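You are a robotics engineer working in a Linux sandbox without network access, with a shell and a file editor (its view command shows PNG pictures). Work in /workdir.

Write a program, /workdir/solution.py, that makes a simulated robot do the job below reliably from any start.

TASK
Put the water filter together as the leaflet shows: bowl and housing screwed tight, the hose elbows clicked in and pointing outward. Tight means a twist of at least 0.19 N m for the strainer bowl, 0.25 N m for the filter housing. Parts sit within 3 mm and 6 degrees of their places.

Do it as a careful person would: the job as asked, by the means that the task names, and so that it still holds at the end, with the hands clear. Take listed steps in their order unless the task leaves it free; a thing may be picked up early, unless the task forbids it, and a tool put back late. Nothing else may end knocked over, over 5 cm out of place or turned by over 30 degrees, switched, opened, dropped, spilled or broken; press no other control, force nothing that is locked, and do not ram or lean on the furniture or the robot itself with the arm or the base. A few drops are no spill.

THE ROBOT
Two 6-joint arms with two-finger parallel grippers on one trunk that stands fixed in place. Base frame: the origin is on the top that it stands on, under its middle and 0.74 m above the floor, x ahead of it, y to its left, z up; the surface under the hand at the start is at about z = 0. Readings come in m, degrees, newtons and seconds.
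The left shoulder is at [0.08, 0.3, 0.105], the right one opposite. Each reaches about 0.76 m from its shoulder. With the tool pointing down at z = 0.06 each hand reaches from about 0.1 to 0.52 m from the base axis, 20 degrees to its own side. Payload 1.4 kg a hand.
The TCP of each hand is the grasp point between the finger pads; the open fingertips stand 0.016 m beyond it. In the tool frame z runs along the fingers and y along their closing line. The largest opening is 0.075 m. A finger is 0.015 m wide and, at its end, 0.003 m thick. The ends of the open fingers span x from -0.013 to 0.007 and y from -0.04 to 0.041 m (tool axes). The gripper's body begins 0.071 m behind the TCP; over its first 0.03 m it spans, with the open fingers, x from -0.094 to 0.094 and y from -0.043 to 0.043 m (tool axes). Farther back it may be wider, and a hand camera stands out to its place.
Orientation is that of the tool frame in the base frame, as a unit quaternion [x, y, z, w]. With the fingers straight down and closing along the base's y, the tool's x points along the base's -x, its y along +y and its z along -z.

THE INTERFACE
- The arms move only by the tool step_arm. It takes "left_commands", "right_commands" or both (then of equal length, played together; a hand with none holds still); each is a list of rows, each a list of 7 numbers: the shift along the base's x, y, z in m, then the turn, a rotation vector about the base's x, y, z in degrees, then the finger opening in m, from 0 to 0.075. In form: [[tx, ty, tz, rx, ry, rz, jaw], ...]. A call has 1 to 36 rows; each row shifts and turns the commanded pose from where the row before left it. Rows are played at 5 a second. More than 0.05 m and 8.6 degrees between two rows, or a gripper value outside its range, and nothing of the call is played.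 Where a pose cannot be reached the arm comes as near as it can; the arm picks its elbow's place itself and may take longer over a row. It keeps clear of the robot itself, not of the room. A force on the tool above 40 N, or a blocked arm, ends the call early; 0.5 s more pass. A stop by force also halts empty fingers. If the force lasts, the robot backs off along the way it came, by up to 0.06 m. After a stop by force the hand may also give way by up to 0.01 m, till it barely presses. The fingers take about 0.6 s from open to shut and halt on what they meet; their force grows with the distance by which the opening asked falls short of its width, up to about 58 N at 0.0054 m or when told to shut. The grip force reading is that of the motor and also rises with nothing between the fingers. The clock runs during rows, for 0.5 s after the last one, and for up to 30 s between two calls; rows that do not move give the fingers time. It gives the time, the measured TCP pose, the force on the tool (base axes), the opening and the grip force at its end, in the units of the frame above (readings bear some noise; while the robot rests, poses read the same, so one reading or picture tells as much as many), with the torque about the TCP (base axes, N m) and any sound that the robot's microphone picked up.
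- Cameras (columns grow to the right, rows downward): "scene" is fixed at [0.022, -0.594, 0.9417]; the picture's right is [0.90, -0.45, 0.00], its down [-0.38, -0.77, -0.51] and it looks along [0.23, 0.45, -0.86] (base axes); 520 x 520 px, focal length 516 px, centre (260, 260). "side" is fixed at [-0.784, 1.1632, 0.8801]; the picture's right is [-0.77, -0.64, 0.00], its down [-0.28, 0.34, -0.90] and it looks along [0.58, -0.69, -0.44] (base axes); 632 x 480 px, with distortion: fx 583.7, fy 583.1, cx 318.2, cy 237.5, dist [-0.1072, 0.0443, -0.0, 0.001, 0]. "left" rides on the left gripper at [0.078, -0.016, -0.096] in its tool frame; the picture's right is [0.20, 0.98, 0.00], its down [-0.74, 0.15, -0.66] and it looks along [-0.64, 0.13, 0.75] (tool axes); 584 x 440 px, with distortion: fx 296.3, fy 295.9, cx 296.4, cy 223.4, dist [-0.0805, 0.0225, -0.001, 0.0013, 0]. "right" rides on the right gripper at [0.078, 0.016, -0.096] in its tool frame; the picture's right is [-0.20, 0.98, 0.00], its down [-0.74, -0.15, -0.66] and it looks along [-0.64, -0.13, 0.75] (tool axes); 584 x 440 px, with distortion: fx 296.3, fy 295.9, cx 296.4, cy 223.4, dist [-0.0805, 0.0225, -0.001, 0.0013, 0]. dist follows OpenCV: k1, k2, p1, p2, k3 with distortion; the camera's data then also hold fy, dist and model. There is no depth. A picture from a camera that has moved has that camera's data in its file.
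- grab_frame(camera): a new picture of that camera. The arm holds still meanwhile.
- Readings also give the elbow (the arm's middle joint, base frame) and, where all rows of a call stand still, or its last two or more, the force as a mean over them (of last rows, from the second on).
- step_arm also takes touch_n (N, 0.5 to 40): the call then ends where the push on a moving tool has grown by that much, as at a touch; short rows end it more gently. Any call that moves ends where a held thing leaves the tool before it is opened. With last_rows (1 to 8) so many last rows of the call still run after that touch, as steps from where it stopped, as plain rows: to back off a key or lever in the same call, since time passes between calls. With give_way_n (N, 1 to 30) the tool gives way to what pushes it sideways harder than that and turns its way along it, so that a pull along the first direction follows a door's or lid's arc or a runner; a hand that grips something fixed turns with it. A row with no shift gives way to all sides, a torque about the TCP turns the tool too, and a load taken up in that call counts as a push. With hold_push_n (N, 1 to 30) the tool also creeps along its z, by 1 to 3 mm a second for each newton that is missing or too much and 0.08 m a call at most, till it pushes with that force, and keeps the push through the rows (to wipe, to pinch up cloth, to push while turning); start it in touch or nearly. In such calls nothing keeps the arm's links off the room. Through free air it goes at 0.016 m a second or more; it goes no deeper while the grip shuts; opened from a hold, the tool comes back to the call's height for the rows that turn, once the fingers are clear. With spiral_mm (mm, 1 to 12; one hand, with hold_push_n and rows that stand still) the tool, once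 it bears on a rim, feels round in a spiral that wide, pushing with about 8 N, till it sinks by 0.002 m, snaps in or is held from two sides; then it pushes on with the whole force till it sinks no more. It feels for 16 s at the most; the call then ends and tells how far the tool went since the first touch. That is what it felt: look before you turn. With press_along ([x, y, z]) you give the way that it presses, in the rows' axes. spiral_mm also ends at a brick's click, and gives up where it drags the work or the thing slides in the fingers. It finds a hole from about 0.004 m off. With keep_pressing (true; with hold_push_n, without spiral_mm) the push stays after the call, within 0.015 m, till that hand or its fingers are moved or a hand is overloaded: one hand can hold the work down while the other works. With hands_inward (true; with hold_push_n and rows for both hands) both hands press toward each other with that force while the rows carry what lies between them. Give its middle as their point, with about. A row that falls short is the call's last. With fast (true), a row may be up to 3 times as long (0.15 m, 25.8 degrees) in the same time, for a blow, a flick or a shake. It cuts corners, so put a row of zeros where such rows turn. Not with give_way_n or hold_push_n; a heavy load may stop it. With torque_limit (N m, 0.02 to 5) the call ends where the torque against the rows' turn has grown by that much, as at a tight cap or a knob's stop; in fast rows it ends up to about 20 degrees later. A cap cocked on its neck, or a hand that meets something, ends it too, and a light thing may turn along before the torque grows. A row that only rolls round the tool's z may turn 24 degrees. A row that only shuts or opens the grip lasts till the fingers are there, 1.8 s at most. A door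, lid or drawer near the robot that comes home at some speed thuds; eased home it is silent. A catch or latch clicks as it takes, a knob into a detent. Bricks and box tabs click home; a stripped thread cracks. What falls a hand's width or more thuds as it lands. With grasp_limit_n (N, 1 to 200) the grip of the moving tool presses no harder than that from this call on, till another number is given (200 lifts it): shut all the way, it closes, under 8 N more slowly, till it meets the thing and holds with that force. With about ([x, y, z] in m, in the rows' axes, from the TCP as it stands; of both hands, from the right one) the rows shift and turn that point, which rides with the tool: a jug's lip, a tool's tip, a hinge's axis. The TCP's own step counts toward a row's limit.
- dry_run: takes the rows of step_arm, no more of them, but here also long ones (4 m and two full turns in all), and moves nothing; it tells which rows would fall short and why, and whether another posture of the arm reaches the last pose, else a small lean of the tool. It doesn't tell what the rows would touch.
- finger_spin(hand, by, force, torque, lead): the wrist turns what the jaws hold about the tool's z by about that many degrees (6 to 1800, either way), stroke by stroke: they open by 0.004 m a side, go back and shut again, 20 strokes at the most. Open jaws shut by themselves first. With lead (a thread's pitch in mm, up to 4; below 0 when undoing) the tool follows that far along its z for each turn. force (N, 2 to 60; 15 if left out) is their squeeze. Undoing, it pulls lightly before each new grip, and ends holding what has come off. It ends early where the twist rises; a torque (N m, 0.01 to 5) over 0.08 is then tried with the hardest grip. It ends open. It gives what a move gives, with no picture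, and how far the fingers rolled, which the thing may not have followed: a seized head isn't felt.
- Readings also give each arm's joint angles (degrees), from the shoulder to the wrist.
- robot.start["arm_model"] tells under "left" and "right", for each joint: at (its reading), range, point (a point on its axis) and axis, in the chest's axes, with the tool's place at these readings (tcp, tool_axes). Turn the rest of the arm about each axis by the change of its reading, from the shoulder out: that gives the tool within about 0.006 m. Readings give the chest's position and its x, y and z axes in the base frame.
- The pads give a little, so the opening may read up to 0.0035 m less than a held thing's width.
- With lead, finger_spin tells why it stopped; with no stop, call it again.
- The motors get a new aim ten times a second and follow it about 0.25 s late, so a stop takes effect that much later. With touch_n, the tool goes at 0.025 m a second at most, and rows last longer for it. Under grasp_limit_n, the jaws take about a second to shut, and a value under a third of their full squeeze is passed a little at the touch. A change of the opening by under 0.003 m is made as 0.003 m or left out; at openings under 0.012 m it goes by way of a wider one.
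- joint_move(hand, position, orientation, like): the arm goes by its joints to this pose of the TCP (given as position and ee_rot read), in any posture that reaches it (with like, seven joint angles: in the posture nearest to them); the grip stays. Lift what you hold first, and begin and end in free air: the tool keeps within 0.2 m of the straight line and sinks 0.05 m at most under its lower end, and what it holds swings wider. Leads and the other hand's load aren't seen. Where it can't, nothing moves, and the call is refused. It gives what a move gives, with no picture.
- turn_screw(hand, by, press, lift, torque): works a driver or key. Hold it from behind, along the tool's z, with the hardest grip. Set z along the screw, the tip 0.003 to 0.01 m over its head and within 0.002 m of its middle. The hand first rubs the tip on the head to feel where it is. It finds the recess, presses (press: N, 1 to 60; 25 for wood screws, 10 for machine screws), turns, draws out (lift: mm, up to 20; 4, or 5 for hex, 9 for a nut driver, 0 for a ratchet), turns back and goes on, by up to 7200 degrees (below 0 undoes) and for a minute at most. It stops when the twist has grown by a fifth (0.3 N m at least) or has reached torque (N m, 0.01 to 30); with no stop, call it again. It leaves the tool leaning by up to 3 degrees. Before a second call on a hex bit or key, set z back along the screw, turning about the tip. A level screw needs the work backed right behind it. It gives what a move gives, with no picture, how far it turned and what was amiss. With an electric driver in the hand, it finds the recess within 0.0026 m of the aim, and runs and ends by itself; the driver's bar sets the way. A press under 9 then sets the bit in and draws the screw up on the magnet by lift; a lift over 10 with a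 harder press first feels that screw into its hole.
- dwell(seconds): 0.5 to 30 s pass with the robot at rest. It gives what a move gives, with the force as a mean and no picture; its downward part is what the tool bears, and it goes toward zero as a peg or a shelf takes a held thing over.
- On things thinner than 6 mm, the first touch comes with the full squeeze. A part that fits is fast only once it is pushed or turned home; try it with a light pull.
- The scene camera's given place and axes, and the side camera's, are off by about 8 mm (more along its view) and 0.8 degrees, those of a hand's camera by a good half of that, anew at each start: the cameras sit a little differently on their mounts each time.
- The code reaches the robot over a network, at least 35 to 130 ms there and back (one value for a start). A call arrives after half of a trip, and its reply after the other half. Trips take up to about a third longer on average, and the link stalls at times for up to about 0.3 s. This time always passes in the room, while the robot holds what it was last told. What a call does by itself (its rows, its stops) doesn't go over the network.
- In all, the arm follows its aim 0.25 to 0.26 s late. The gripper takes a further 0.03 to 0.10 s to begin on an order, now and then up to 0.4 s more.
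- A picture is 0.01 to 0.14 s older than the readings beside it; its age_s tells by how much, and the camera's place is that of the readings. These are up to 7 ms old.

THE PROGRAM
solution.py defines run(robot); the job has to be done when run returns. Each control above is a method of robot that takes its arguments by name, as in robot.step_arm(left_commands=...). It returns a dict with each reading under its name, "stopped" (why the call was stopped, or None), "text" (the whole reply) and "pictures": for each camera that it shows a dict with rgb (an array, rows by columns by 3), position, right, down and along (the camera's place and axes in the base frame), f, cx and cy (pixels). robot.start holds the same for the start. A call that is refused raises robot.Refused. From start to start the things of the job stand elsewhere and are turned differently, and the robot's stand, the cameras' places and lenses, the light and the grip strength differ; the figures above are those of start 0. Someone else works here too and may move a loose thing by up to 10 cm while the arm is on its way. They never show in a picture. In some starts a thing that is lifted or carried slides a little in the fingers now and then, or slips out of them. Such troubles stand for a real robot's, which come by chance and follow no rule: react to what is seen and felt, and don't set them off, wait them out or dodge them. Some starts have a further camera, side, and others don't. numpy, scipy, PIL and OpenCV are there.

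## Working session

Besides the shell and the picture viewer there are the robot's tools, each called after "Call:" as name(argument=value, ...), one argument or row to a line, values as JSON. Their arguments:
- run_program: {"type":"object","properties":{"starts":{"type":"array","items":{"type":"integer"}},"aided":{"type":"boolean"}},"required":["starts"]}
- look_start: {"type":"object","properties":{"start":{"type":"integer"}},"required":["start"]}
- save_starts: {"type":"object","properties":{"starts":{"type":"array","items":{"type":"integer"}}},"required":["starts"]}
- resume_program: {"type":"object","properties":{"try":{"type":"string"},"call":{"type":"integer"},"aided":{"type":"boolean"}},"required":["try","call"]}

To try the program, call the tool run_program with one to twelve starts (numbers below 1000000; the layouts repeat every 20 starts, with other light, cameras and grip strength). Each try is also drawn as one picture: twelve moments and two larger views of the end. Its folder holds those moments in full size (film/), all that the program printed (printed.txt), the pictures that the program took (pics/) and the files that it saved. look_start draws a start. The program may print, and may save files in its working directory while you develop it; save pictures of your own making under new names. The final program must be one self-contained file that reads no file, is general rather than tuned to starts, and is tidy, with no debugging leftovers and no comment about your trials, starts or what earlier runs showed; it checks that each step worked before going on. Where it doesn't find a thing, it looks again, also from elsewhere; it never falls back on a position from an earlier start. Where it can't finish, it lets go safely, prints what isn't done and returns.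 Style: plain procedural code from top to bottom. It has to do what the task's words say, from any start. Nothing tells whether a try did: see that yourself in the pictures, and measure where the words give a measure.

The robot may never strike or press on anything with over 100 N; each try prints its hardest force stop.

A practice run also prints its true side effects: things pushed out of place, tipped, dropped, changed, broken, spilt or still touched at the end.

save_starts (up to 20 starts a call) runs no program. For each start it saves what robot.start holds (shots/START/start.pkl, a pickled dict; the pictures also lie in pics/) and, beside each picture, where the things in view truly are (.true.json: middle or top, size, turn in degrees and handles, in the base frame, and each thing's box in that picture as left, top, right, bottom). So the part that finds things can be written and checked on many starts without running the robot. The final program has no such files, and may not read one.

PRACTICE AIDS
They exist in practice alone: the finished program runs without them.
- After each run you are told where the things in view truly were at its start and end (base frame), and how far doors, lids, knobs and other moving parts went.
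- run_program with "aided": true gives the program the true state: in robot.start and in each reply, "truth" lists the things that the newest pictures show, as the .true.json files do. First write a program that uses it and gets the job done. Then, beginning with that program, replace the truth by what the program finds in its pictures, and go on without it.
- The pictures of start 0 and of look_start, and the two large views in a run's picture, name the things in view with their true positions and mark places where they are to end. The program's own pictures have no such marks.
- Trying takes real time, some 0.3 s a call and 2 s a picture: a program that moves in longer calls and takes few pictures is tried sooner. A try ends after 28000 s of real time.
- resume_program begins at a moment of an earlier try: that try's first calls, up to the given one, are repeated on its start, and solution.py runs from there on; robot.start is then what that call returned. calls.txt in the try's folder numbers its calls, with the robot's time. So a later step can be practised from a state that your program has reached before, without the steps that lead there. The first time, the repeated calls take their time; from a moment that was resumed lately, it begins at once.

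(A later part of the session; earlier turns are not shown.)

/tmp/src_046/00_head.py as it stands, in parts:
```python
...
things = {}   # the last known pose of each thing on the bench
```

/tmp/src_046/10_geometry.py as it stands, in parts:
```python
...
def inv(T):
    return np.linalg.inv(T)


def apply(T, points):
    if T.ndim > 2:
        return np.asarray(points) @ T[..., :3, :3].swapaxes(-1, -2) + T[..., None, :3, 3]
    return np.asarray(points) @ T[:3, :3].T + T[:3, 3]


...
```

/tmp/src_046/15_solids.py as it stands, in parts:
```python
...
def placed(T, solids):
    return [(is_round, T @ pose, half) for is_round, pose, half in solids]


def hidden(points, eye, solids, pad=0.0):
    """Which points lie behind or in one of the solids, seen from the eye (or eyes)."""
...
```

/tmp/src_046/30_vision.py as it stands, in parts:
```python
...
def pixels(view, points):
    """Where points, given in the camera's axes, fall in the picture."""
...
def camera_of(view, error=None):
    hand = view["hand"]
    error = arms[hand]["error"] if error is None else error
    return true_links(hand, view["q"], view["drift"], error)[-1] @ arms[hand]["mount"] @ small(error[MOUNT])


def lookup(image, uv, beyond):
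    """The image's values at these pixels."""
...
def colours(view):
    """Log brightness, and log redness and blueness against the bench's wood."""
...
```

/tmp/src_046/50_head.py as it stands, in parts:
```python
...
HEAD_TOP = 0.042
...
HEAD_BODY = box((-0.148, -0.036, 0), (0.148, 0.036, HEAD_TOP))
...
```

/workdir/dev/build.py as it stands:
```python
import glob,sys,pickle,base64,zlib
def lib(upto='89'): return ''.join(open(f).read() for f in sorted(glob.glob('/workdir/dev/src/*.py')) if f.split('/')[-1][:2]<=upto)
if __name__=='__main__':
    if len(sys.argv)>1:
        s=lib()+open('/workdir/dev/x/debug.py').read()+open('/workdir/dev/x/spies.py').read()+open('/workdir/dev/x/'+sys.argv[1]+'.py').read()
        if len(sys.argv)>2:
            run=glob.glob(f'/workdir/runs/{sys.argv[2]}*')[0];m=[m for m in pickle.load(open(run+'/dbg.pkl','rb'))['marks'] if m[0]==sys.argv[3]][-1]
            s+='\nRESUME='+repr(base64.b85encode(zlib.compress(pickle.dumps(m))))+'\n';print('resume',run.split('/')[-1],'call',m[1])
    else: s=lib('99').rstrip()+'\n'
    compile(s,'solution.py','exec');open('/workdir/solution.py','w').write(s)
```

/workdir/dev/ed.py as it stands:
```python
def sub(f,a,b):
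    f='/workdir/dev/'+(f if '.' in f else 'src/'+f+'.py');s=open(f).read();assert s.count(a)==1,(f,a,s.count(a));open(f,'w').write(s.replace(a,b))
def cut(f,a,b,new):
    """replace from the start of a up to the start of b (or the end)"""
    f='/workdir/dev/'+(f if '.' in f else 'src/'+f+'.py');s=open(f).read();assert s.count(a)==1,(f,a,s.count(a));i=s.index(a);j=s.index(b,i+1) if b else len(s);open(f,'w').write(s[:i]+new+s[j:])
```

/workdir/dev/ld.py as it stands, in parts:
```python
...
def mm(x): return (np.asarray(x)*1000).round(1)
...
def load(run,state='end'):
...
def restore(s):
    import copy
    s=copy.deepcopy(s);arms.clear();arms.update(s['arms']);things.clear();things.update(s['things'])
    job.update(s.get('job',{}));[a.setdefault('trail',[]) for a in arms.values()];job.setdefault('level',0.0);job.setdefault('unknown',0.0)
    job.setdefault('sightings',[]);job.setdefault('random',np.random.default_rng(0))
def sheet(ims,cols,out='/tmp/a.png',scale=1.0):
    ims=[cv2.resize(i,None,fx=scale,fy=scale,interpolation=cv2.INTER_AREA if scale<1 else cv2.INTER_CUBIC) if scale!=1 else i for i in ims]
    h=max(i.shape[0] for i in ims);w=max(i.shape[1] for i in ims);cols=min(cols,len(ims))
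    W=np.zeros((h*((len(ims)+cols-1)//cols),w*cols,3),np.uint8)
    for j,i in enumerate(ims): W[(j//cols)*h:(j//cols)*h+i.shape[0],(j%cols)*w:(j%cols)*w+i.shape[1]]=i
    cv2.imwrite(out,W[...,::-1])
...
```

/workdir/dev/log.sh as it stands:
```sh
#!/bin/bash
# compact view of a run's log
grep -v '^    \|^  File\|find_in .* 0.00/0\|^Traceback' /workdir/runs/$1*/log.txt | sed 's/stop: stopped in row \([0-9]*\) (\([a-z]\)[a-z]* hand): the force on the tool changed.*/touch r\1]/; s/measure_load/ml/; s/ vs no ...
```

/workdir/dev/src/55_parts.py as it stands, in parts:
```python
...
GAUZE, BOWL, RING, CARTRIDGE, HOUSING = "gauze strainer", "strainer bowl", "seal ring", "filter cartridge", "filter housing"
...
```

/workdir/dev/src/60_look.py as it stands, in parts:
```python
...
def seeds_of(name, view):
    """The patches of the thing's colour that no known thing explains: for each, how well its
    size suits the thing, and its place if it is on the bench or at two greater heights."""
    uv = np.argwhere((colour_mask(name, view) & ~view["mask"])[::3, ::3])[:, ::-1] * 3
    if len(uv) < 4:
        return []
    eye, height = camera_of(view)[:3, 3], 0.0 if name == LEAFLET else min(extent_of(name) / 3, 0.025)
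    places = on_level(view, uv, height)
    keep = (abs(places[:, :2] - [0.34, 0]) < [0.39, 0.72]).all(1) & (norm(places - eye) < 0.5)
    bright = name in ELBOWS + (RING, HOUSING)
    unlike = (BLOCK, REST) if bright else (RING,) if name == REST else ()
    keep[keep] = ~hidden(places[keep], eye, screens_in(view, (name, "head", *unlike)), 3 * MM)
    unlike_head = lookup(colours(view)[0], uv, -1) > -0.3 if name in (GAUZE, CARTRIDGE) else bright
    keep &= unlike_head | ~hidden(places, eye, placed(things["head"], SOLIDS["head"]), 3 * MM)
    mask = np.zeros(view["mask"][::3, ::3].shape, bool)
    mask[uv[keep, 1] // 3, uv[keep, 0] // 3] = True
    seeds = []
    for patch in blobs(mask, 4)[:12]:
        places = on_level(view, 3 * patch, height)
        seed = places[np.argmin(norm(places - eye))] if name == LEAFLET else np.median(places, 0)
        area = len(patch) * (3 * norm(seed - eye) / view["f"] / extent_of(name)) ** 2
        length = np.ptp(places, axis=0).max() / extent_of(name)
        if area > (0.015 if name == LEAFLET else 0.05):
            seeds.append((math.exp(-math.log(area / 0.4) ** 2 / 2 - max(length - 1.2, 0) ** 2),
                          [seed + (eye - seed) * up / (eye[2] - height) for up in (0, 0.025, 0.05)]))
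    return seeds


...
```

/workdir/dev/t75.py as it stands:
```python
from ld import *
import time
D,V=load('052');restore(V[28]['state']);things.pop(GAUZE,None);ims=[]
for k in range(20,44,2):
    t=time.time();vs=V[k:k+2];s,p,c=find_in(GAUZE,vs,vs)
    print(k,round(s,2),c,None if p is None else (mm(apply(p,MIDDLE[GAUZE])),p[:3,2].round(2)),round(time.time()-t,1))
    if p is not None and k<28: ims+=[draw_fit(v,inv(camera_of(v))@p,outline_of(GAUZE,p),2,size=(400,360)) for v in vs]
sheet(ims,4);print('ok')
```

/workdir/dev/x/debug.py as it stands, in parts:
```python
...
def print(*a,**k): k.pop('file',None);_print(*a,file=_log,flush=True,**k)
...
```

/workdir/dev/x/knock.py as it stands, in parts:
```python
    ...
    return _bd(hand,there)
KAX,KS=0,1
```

```bash
cd /workdir/dev; cat > t76.py <<'E'
from ld import *
D,V=load('052');restore(V[28]['state']);things.pop(GAUZE,None);ims=[]
for k in range(21,27):
    v=V[k];c=camera_of(v)
    for nm,P in (('gauze',[0.345,0.081,0.061]),('head',[0.375,0.0,0.042])):
        uv=pixels(v,apply(inv(c),np.array(P)+np.random.uniform(-.005,.005,(60,3))));print(k,nm,[np.percentile(lookup(p,uv,0),[10,50,90]).round(2) for p in colours(v)])
    print([(round(w,2),mm(s[2]).round()) for w,s in seeds_of(GAUZE,v)])
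E
python3 t76.py
```

```text
21 gauze [array([0.04, 0.07, 0.28]), array([-0.17, -0.17, -0.16]), array([0.4 , 0.41, 0.42])]
21 head [array([0., 0., 0.]), array([0., 0., 0.]), array([0., 0., 0.])]
[(0.37, array([341.,  78.,  63.])), (0.0, array([490.,  18.,  63.])), (0.97, array([346.,  33.,  63.]))]
22 gauze [array([0.05, 0.08, 0.1 ]), array([-0.17, -0.17, -0.16]), array([0.38, 0.4 , 0.41])]
22 head [array([0., 0., 0.]), array([0., 0., 0.]), array([0., 0., 0.])]
[(0.16, array([343.,  78.,  63.])), (0.0, array([512.,  49.,  63.])), (0.95, array([350.,  35.,  63.])), (0.72, array([177., 238.,  63.])), (0.77, array([176., 188.,  63.]))]
23 gauze [array([0.05, 0.14, 0.23]), array([-0.19, -0.19, -0.18]), array([0.45, 0.47, 0.47])]
23 head [array([-0.46, -0.45, -0.44]), array([-0.21, -0.19, -0.18]), array([0.43, 0.44, 0.45])]
[(0.1, array([346.,  71.,  63.])), (0.0, array([323., 111.,  63.])), (0.0, array([483., -38.,  63.])), (0.95, array([347., -57.,  63.])), (0.78, array([323., -92.,  63.])), (0.25, array([316., -35.,  63.])), (0.53, array([ 348., -110.,   63.]))]
24 gauze [array([0.07, 0.19, 0.31]), array([-0.19, -0.19, -0.18]), array([0.47, 0.48, 0.49])]
24 head [array([-0.4 , -0.39, -0.38]), array([-0.2 , -0.19, -0.19]), array([0.45, 0.45, 0.46])]
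[(0.0, array([324.,  87.,  63.])), (0.08, array([345.,  73.,  63.])), (0.57, array([504., 114.,  63.])), (0.98, array([507., 156.,  63.])), (0.2, array([484., -77.,  63.])), (0.85, array([346., -54.,  63.])), (0.12, array([329., -43.,  63.])), (0.15, array([306., -85.,  63.]))]
25 gauze [array([-0.8 , -0.03,  0.06]), array([-0.12, -0.11, -0.11]), array([0.26, 0.29, 0.3 ])]
25 head [array([-0.66,  0.  ,  0.  ]), array([-0.12,  0.  ,  0.  ]), array([0.  , 0.  , 0.28])]
[(0.51, array([344.,  79.,  63.])), (0.8, array([352.,  35.,  63.]))]
26 gauze [array([-0.11, -0.06,  0.15]), array([-0.13, -0.13, -0.12]), array([0.3 , 0.31, 0.32])]
26 head [array([-0.66, -0.63, -0.6 ]), array([-0.14, -0.13, -0.13]), array([0.29, 0.29, 0.3 ])]
[(0.53, array([344.,  78.,  63.])), (0.83, array([352.,  35.,  63.]))]
```

```bash
cd /workdir/dev; python3 - <<'E'
from ed import *
sub('60_look','uv, -1) > -0.3 if','uv, -1) > -0.2 if')
sub('60_look','''            seeds.append((math.exp(-math.log(area / 0.4) ** 2 / 2 - max(length - 1.2, 0) ** 2),
                          [seed + (eye - seed) * up / (eye[2] - height) for up in (0, 0.025, 0.05)]))''','''            on_head = hidden(seed, eye, placed(things["head"], [HEAD_BODY]), -0.01)
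            seeds.append((math.exp(-math.log(area / 0.4) ** 2 / 2 - max(length - 1.2, 0) ** 2),
                          [seed + (eye - seed) * up / (eye[2] - height) for up in (HEAD_TOP * on_head, 0.025, 0.05)]))''')
E
python3 t75.py
```

```text
20 0.95 2 (array([346.7,  73.4,  61. ]), array([-0.1 ,  0.94, -0.34])) 1.5
22 0.93 2 (array([347. ,  72.6,  59.8]), array([-0.11,  0.93, -0.35])) 2.3
24 0.96 2 (array([347.1,  72.3,  60.3]), array([-0.11,  0.93, -0.35])) 2.3
26 0.95 2 (array([346.8,  73.8,  61.4]), array([-0.1 ,  0.94, -0.33])) 2.3
28 0.94 2 (array([346.9,  73.3,  58.5]), array([-0.1 ,  0.93, -0.35])) 2.8
30 0.85 1 (array([346.2,  75.3,  61. ]), array([-0.1 ,  0.95, -0.3 ])) 1.8
32 1.0 2 (array([348.1,  72.8,  59.4]), array([-0.1 ,  0.93, -0.34])) 2.9
34 0.88 2 (array([347. ,  72.6,  59.9]), array([-0.1 ,  0.94, -0.33])) 2.5
36 0.92 1 (array([346.5,  72.6,  61.2]), array([-0.09,  0.94, -0.33])) 2.7
38 0.63 1 (array([349.4,  44.1,  57.8]), array([-0.02,  0.04,  1.  ])) 1.7
40 0.93 2 (array([347.5,  73.3,  59.4]), array([-0.1 ,  0.94, -0.34])) 2.4
42 0.51 2 (array([359.7,  67.2,  59. ]), array([ 0.55,  0.76, -0.36])) 2.1
ok
```

```bash
cd /workdir/dev; python3 build.py knock 050_start61 'gauze strainer done'
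```

```text
resume 050_start61 call 140
```

Call:
resume_program(
  try="050_start61",
  call=140,
  aided=true,
)

```text
start 61: the program ran to its end; ended at 1210 s after 308 calls; force stops 0; side effects: none; picture: runs/053_start61/film.png
truly, at the start (base frame, m): gauze strainer middle [0.453, 0.143, 0.02], turned -48.0 degrees; seal ring middle [0.232, -0.177, 0.02], turned 81.0 degrees; filter cartridge middle [0.44, 0.035, 0.04], turned 135.0 degrees; strainer bowl middle [0.332, 0.453, 0.024], turned -121.0 degrees; filter housing middle [0.439, -0.262, 0.029], turned -119.0 degrees; hose elbow middle [0.232, 0.034, 0.008], turned 174.0 degrees; hose elbow middle [0.261, 0.267, 0.008], turned 7.0 degrees; elbow block middle [0.425, 0.29, 0.013], turned -90.0 degrees; seal rest middle [0.232, -0.177, 0.009], turned -99.0 degrees; filter leaflet middle [0.662, 0.006, 0.133], turned -94.0 degrees
truly, at the end (base frame, m): gauze strainer middle [0.35, 0.048, 0.074], turned -135.0 degrees; seal ring middle [0.232, -0.177, 0.02], turned 81.0 degrees; filter cartridge middle [0.44, 0.035, 0.04], turned 135.0 degrees; strainer bowl middle [0.35, 0.048, 0.071], turned -160.0 degrees; filter housing middle [0.439, -0.262, 0.029], turned -119.0 degrees; hose elbow middle [0.232, 0.034, 0.008], turned 174.0 degrees; hose elbow middle [0.261, 0.267, 0.008], turned 7.0 degrees; seal rest middle [0.232, -0.177, 0.009], turned -99.0 degrees; elbow block middle [0.425, 0.29, 0.013], turned -90.0 degrees
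```

```bash
cd /workdir/dev; ./log.sh 053 300
```

```text
 find_open_end [(0, 0.0), (1, -0.0), (2, 1.4), (3, 1.6), (4, 1.6)]
 plan_for bowl left merit 0.76 lean 42 w48
 close_on True gap 46.7 force 30.6
== mark knocked call 168 view 6
 ml True [6, 7, 8] [-0.6 0.4 2. ] [ 0.2 -1.1 -0. ]
 shows_inner_part False
 ml True [6, 7, 8, 9] [-0.5 0.4 2.2] [-0.1 -1.4 -0. ]
 shows_inner_part False
 bring_down False at [ 1.1 -1.1 83.6]
 ml True [10, 11, 12] [-2. -0.8 2.1] [-1.1 0.2 -0. ]
 shows_inner_part False
 ml True [10, 11, 12, 13] [-1.4 0.4 2.3] [ 0.5 -0.3 0. ]
 shows_inner_part False
 bring_down False at [ 1.2 -0.5 82.7]
 ml True [14, 15, 16] [-0.7 0.2 2.1] [-0.4 -0.9 -0. ]
 shows_inner_part False
 ml True [14, 15, 16, 17] [-0.8 0.2 2.1] [-0.2 -1. 0. ]
 shows_inner_part False
 bring_down False at [ 0.7 0.8 83.4]
 [ 203 touch r9]
 set_aside done
== mark bowl aside call 207 view 18
 find_on_head gauze None
 plan_for gauze left merit 0.65 lean 50 w26
 close_on True gap 24.6 force 10.7
 ml True [31, 32] [-0.9 -0.1 2.2] [-0.1 1. 0. ]
 ml True [33, 34] [-1.1 0.1 -0.2] [ 0.6 0.3 -0. ]
 ml True [35, 36] [-1.6 0.4 -0.1] [ 0.6 0.6 -0. ]
 sink [][-0.4 0. 1. ]
 bring_down True at [-0.4 0. 1. ]
== mark gauze on call 284 view 37
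 find_on_head gauze [-0.3 -0.5 -0.3] [-0.6 -0.1 -0. ]
 find_open_end [(39, 0.0), (40, -0.0), (41, 1.2), (42, 1.8), (43, 2.5)]
 plan_for bowl left merit 0.75 lean 50 w48
 close_on True gap 46.7 force 29.8
 ml True [45, 46, 47] [-0.9 -0.3 1. ] [-0.9 1.3 -0. ]
 ml True [48, 49, 50] [0.8 0.5 1.2] [-0.1 0.7 -0. ]
 ml True [51, 52, 53] [0.5 0.9 1.6] [ 0.5 0.8 -0. ]
 ml True [54, 55, 56] [-1. -0.4 1.5] [-1. 1.6 0. ]
 ml True [57, 58, 59] [-0.9 -0.8 0.6] [-0.9 1.7 0. ]
 sink [][-1. -0.5 9.6]
 bring_down True at [-1. -0.5 9.6]
== mark bowl on call 367 view 60
 find_on_head bowl [-0.3 0.1 7.4] [0.8 0.3 0. ]
 plan_strokes left 21 lean 16.0
 120:-0.04 120:-0.03 120:0.03 120:0.04 120:0.05 120:0.02 120:-0.02 120:0.03 120:0.21 24:0.38 24:0.20 24:0.46 find_on_head bowl [-0.2 0.1 0.1] [-0.4 0.2 45. ]
== mark bowl done call 447 view 64
 t 1202.0 cpu 46
```

```bash
cd /workdir/dev; sed -i 's/^KAX,KS=0,1/KAX,KS=0,-1/' x/knock.py; python3 build.py knock 050_start70 'filter cartridge done'
```

```text
resume 050_start70 call 374
```

Call:
resume_program(
  try="050_start70",
  call=374,
  aided=true,
)

```text
start 70: the program ran to its end; ended at 1694 s after 286 calls; force stops 0; side effects: wf housing on the floor; picture: runs/054_start70/film.png
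truly, at the start (base frame, m): gauze strainer middle [0.501, 0.365, 0.02], turned -176.0 degrees; seal ring middle [0.268, -0.236, 0.02], turned 95.0 degrees; filter cartridge middle [0.21, -0.106, 0.04], turned -75.0 degrees; strainer bowl middle [0.146, 0.146, 0.024], turned 158.0 degrees; filter housing middle [0.412, -0.172, 0.029], turned 135.0 degrees; hose elbow middle [0.303, 0.312, 0.008], turned -66.0 degrees; hose elbow middle [0.465, 0.136, 0.008], turned 105.0 degrees; elbow block middle [0.375, 0.29, 0.013], turned -90.0 degrees; seal rest middle [0.268, -0.236, 0.009], turned -85.0 degrees; filter leaflet middle [0.623, 0.012, 0.133], turned -91.0 degrees
truly, at the end (base frame, m): gauze strainer middle [0.3, 0.047, 0.074], turned 141.0 degrees; seal ring middle [0.3, -0.045, 0.044], turned 61.0 degrees; filter cartridge middle [0.3, -0.045, 0.098], turned 129.0 degrees; strainer bowl middle [0.3, 0.048, 0.071], turned -6.0 degrees; filter housing middle [0.057, 0.831, -0.711], turned 30.0 degrees; hose elbow middle [0.303, 0.312, 0.008], turned -66.0 degrees; hose elbow middle [0.465, 0.136, 0.008], turned 105.0 degrees; seal rest middle [0.268, -0.236, 0.009], turned -85.0 degrees; elbow block middle [0.375, 0.29, 0.013], turned -90.0 degrees; filter leaflet middle [0.623, 0.012, 0.133], turned -91.0 degrees
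EXC Unfinished('the filter housing was not found') ['filter housing aside']
```

```bash
cd /workdir/dev; ./log.sh 054 300
```

```text
 find_open_end [(0, 0.0), (1, 0.0), (2, 1.7), (3, 0.1), (4, 3.0)]
 plan_for housing right merit 0.59 lean -79 w57
 close_on True gap 56.4 force 43.0
== mark knocked call 403 view 6
 ml True [6, 7] [-0.6 -0.8 -0.4] [-0.3 0.1 -0. ]
 shows_inner_part False
 ml True [6, 7, 8] [-0.9 -0.8 -0.4] [-0.3 0.3 -0. ]
 shows_inner_part False
 ml True [6, 7, 8, 9] [-0.9 -0.7 -0.5] [-0.3 0.3 -0. ]
 shows_inner_part False
 bring_down False at [ 6.4 -2. 110.6]
 raise_to raised
 ml True [10, 11] [-1. -0.6 -0.3] [-0.3 -0.1 -0. ]
 shows_inner_part False
 ml True [10, 11, 12] [-1. -0.6 -0.3] [-0.3 -0.1 -0. ]
 shows_inner_part False
 ml True [10, 11, 12, 13] [-1. -0.6 -0.3] [-0.2 -0. -0. ]
 shows_inner_part False
 bring_down False at [ -0.4 0.2 121.7]
 ml True [14, 15] [-0.7 -0.8 -0.2] [-0.3 -0.3 -0. ]
 shows_inner_part False
 ml True [14, 15, 16] [-1. -0.7 -0.5] [-0.4 -0. 0. ]
 shows_inner_part False
 ml True [14, 15, 16, 17] [-1.1 -0.7 -0.6] [-0.3 0.3 -0. ]
 shows_inner_part False
 bring_down False at [ -0.2 0.1 121.1]
 [ 434 touch r9]
 set_aside done
== mark housing aside call 438 view 18
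 find_on_head cartridge None
 find_in cartridge 0.76/2
 plan_for cartridge right merit 0.74 lean 50 w38
 close_on True gap 35.5 force 16.8
 ml True [31, 32] [-1.7 -1. 0.9] [-0.5 0.6 0. ]
 ml False [33, 34] [-1.7 -1. 0.9] [-0.5 0.6 0. ]
 ml True [33, 34, 35] [-1.7 0.2 1. ] [ 0.5 0.6 -0. ]
 ml True [36, 37] [-2.1 -0. 1. ] [-0.2 0.9 0. ]
 sink [][-0.4 -0.3 0.2]
 bring_down True at [-0.4 -0.3 0.2]
== mark cartridge on call 515 view 38
 find_on_head cartridge [ 0.1 -0.4 -0.8] [ 0. -0.2 0. ]
 find_open_end [(40, 0.0), (41, -0.0), (42, 0.0), (43, 3.0), (44, 3.0)]
 plan_for housing left merit 0.73 lean 50 w57
 close_on True gap 55.6 force 44.7
 [ 546 stop: stopped in row 10 (left hand): the held thing left the tool; the commanded pose is now the ]
 go FAILED after 1
 search_for housing [102.3 111.9 26.4]
 set_aside done
== mark housing aside call 554 view 48
 find_on_head cartridge [ 0.6 -0.3 -0.7] [ 0.1 -0.4 -0. ]
 find_open_end [(52, -0.0), (53, 0.0), (54, -0.0), (55, 3.0), (56, 3.0)]
 plan_for housing right merit 0.57 lean 68 w57
 close_on True gap 55.6 force 44.1
 [ 590 stop: stopped in row 12 (right hand): the held thing left the tool; the commanded pose is now th ]
 go FAILED after 1
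<run_path>.Unfinished: the housing was not found
```

```bash
cd /workdir/dev; cat calls.py; python3 - <<'E'
from ld import *
D,V=load('054');b=D['base']
for rng,h in ((range(541,549),'left'),(range(585,593),'right')):
  for k in rng:
    n,kw,r=D['calls'][k-b-1]
    rows=np.array(kw.get(h+'_commands',np.zeros((0,7))))
    print(k,n,len(rows),{a:v for a,v in kw.items() if 'commands' not in a},r.get('time'),r.get(h+'_position'),r.get(h+'_force'),r.get(h+'_finger_gap'),r.get(h+'_grasp_force'),r.get('heard'),str(r.get('stopped'))[:60])
    if r.get('stopped'): print(mm(rows[:14,:3]).tolist(),rows[:14,3:6].round(1).tolist())
sheet([V[k]['rgb'][::-1,::-1] for k in (45,46,47,56,57,58)],3,scale=0.75);print('ok')
E
```

```text
from ld import *
def calls(run,a,b,hand,ref=None):
    D,V=load(run);base=D['base']
    for k in range(a,b):
        name,kw,r=D['calls'][k-1-base]
        if hand+'_position' not in r or name=='grab_frame': print(k,name);continue
        rows=kw.get(hand+'_commands')
        if rows is None: continue
        s=np.array(rows).sum(0)
        print(k,len(rows),'cmd',mm(s[:3]),s[3:6].round(0),'jaw',mm(rows[-1][6]),{x:y for x,y in kw.items() if 'commands' not in x} or '','| p',mm(np.array(r[hand+'_position'])-(0 if ref is None else ref)),'gap',mm(r[hand+'_finger_gap']),'g',r[hand+'_grasp_force'],'F',r.get(hand+'_mean force',r[hand+'_force']),'T',r[hand+'_ft_torque'],r.get('heard',''),'STOP' if r['stopped'] else '')
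if __name__=='__main__': calls(sys.argv[1],int(sys.argv[2]),int(sys.argv[3]),sys.argv[4])
541 step_arm 8 {'touch_n': 10} 1358.1 [0.1773, -0.0859, 0.0291] [0.5, 0.8, -0.4] 0.0727 0.1 None None
542 step_arm 2 {} 1359.1 [0.1755, -0.0865, 0.0262] [0.1, -0.2, 0.0] 0.0727 0.1 None None
543 step_arm 4 {'grasp_limit_n': 45} 1361.2 [0.1752, -0.0864, 0.0257] [-0.6, 1.4, -0.1] 0.0556 44.2 None None
544 step_arm 3 {} 1362.4 [0.1752, -0.0864, 0.0257] [-0.5, 0.3, 0.2] 0.0556 44.7 None None
545 step_arm 6 {} 1364.2 [0.1747, -0.0831, 0.0578] [0.6, 0.4, -1.4] 0.0556 44.0 None None
546 step_arm 28 {} 1369.0 [0.2157, 0.0247, 0.2102] [0.8, 0.6, 0.4] 0.0 0.0 None stopped in row 10 (left hand): the held thing left the tool;
[[0.0, 0.0, 0.0], [2.7, 4.5, 7.2], [3.7, 6.7, 10.3], [4.5, 9.3, 13.5], [5.1, 12.0, 16.6], [5.4, 14.5, 19.2], [5.3, 16.4, 21.0], [5.0, 17.4, 21.6], [4.4, 17.3, 21.0], [3.6, 16.0, 19.0], [2.8, 13.5, 15.9], [1.9, 10.3, 12.0], [5.8, -3.2, 0.9], [7.5, -4.3, 1.3]] [[0.0, 0.0, 0.0], [1.3, -2.3, 0.4], [1.7, -3.2, 0.5], [2.0, -3.9, 0.6], [2.3, -4.5, 0.7], [2.4, -4.9, 0.7], [2.5, -5.1, 0.6], [2.3, -5.0, 0.5], [2.1, -4.7, 0.5], [1.8, -4.1, 0.4], [1.5, -3.4, 0.3], [1.1, -2.5, 0.2], [1.9, -1.6, -1.9], [2.6, -2.1, -2.5]]
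547 step_arm 4 {} 1371.0 [0.2153, 0.0245, 0.2102] [0.4, 0.5, -0.1] 0.0732 0.1 None None
548 step_arm 32 {} 1378.0 [0.2241, 0.3943, 0.2045] [-0.3, 0.2, -0.4] 0.0732 0.0 None None
585 step_arm 2 {} 1489.5 [0.066, 0.1187, 0.0353] [0.2, 0.6, -0.5] 0.0726 0.0 None None
586 step_arm 2 {} 1490.5 [0.0662, 0.1191, 0.0375] [-0.7, 0.8, 0.3] 0.0726 0.1 None None
587 step_arm 4 {'grasp_limit_n': 45} 1492.5 [0.0652, 0.1188, 0.0382] [0.0, -0.4, -0.6] 0.0556 44.2 None None
588 step_arm 3 {} 1493.8 [0.0652, 0.1188, 0.0382] [0.3, 0.7, -0.6] 0.0556 44.1 None None
589 step_arm 7 {} 1495.8 [0.0658, 0.1178, 0.0736] [-0.4, 0.2, -0.9] 0.0556 43.7 None None
590 step_arm 36 {} 1501.5 [0.2167, 0.1245, 0.2487] [-1.1, 0.4, -1.2] 0.0 0.0 thud stopped in row 12 (right hand): the held thing left the tool
[[0.0, 0.0, 0.0], [8.4, 3.9, 9.3], [11.9, 4.7, 13.0], [15.2, 4.8, 16.5], [17.9, 4.0, 19.5], [19.7, 2.4, 21.5], [20.1, 0.5, 22.2], [19.1, -1.4, 21.6], [16.8, -2.8, 19.5], [13.6, -3.3, 16.2], [9.8, -3.1, 12.0], [-1.3, -8.1, -2.1], [-1.5, -10.7, -2.4], [-1.7, -13.1, -2.4]] [[0.0, 0.0, 0.0], [1.1, -0.7, 1.8], [1.5, -1.2, 2.5], [1.8, -1.7, 2.9], [1.9, -2.4, 3.2], [1.8, -3.0, 3.1], [1.6, -3.4, 2.9], [1.3, -3.5, 2.5], [0.9, -3.3, 1.9], [0.6, -2.9, 1.4], [0.4, -2.2, 0.9], [-2.4, -1.2, 1.1], [-3.2, -1.5, 1.5], [-3.9, -1.8, 1.9]]
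591 step_arm 4 {} 1503.5 [0.2168, 0.1244, 0.2502] [0.5, -0.8, 0.0] 0.0725 0.0 thud None
592 step_arm 33 {} 1510.8 [0.2233, -0.3936, 0.2055] [0.5, -0.3, -0.9] 0.0725 0.1 None None
ok
```

View /workdir/runs/054_start70/film.png

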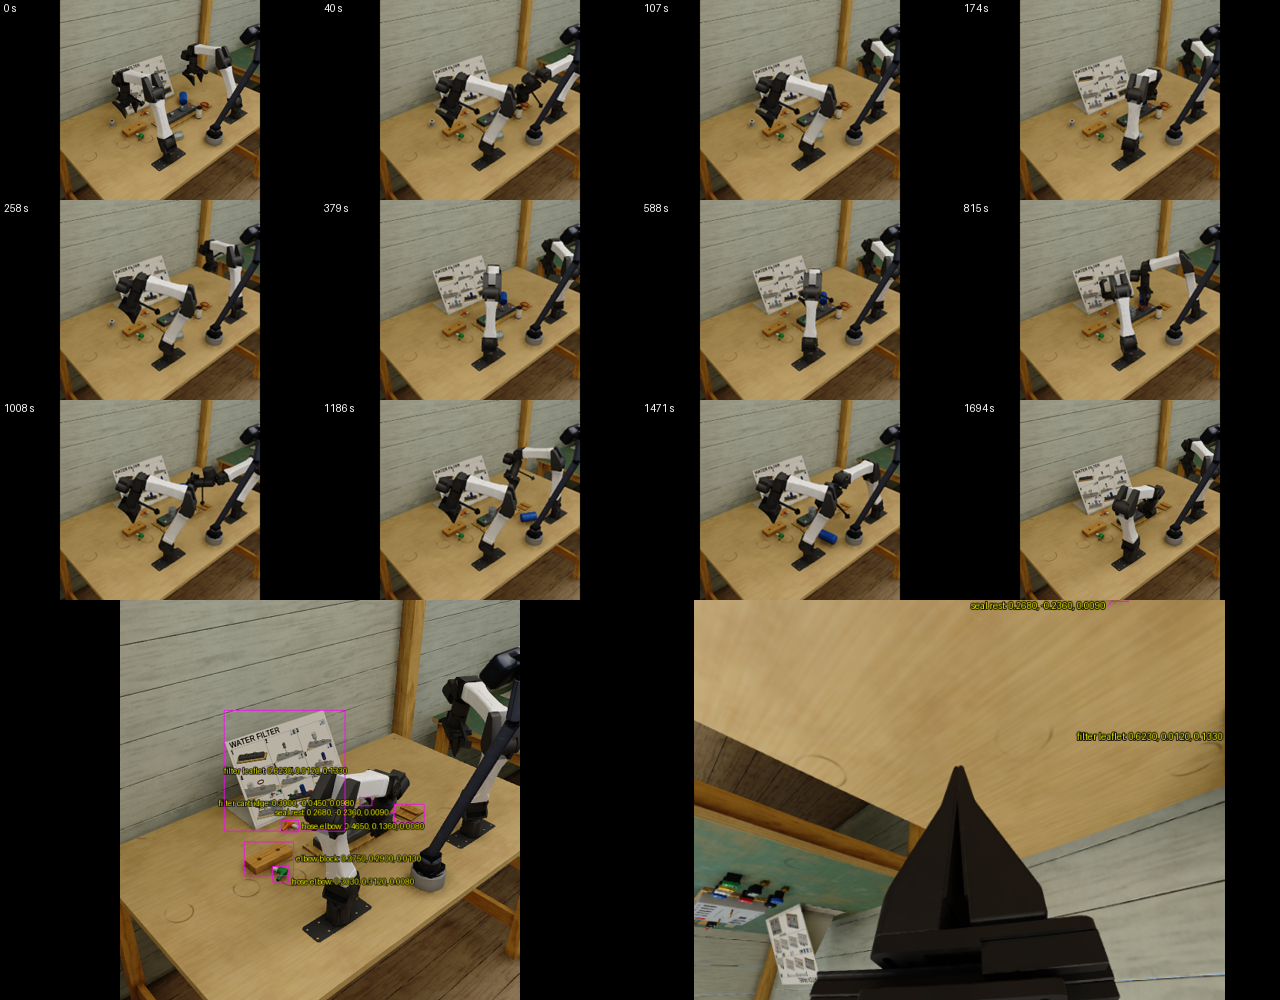

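```bash
cd /workdir/dev; cat > slips.py <<'E'
import glob,pickle,numpy as np,os,sys
for r in sorted(glob.glob('/workdir/runs/'+(sys.argv[1] if len(sys.argv)>1 else '')+'*')):
    if not os.path.exists(r+'/dbg.pkl'): continue
    try: D=pickle.load(open(r+'/dbg.pkl','rb'))
    except Exception as e: continue
    C=D.get('calls',[])
    for i,c in enumerate(C):
        n,kw,x=c
        if 'held thing' in str(x.get('stopped')):
            h='left' if 'left_commands' in kw else 'right';p=[y[2] for y in C[:i] if h+'_position' in y[2]][-1]
            print(r.split('/')[-1],i+1+D.get('base',0),h,'gap',p[h+'_finger_gap'],'F',p[h+'_grasp_force'],'from',p[h+'_position'],'to',x[h+'_position'],x['stopped'][11:18],len(kw[h+'_commands']),[k for k in kw if 'comm' not in k],x.get('heard',''))
E
python3 slips.py; grep -c close_on /workdir/runs/0[345]*/log.txt | awk -F: '{s+=$2} END {print s, NR}'
```

```text
021_start5 614 left gap 0.0475 F 24.5 from [0.1964, 0.3312, 0.0605] to [0.209, 0.3579, 0.097] row 7 ( 35 [] 
025_start3 272 left gap 0.047 F 17.0 from [0.3526, 0.2448, 0.1006] to [0.3792, 0.2337, 0.103] row 16  28 [] 
030_start17 418 right gap 0.0565 F 40.9 from [0.3899, -0.4861, 0.0342] to [0.3908, -0.4881, 0.0777] row 7 ( 7 [] 
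030_start17 443 right gap 0.0557 F 41.4 from [0.3808, -0.4881, 0.0672] to [0.3935, -0.4385, 0.1431] row 9 ( 31 [] 
030_start18 308 left gap 0.0474 F 20.2 from [0.3505, 0.0927, 0.0996] to [0.3242, 0.1302, 0.1001] row 19  28 [] 
038_start16 317 left gap 0.0468 F 16.8 from [0.3503, 0.0911, 0.1008] to [0.3657, 0.0736, 0.1016] row 15  28 [] 
038_start16 323 left gap 0.0468 F 16.7 from [0.3501, 0.0908, 0.0989] to [0.3517, 0.1301, 0.0989] row 27  28 [] 
038_start16 329 left gap 0.0468 F 23.0 from [0.3503, 0.0915, 0.0996] to [0.3293, 0.1324, 0.0999] row 20  28 [] 
038_start38 297 left gap 0.0467 F 16.2 from [0.3513, 0.0944, 0.0996] to [0.3445, 0.0658, 0.1002] row 23  28 [] 
042_start22 667 left gap 0.0485 F 21.1 from [0.3566, -0.01, 0.0226] to [0.3581, -0.0088, 0.0558] row 5 ( 7 [] 
042_start36 819 left gap 0.0463 F 22.6 from [0.2935, 0.4505, 0.0605] to [0.2692, 0.339, 0.1574] row 17  31 [] thud
047_start51 310 right gap 0.0055 F 8.8 from [0.3107, -0.3229, 0.0727] to [0.2916, -0.1113, 0.0926] row 15  15 [] 
047_start58 204 left gap 0.0473 F 31.2 from [0.2166, 0.2508, 0.0655] to [0.27, 0.2136, 0.1368] row 9 ( 22 [] 
050_start137 160 left gap 0.0467 F 30.2 from [0.2276, -0.0581, 0.03] to [0.2275, -0.0582, 0.07] row 7 ( 7 [] 
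050_start64 461 right gap 0.0555 F 41.7 from [0.4416, -0.247, 0.025] to [0.4417, -0.2476, 0.0632] row 6 ( 7 [] 
054_start70 546 left gap 0.0556 F 44.0 from [0.1747, -0.0831, 0.0578] to [0.2157, 0.0247, 0.2102] row 10  28 [] 
054_start70 590 right gap 0.0556 F 43.7 from [0.0658, 0.1178, 0.0736] to [0.2167, 0.1245, 0.2487] row 12  36 [] thud
475 53
```

```bash
cd /workdir/dev; python3 build.py full
```

```text
(no output)
```

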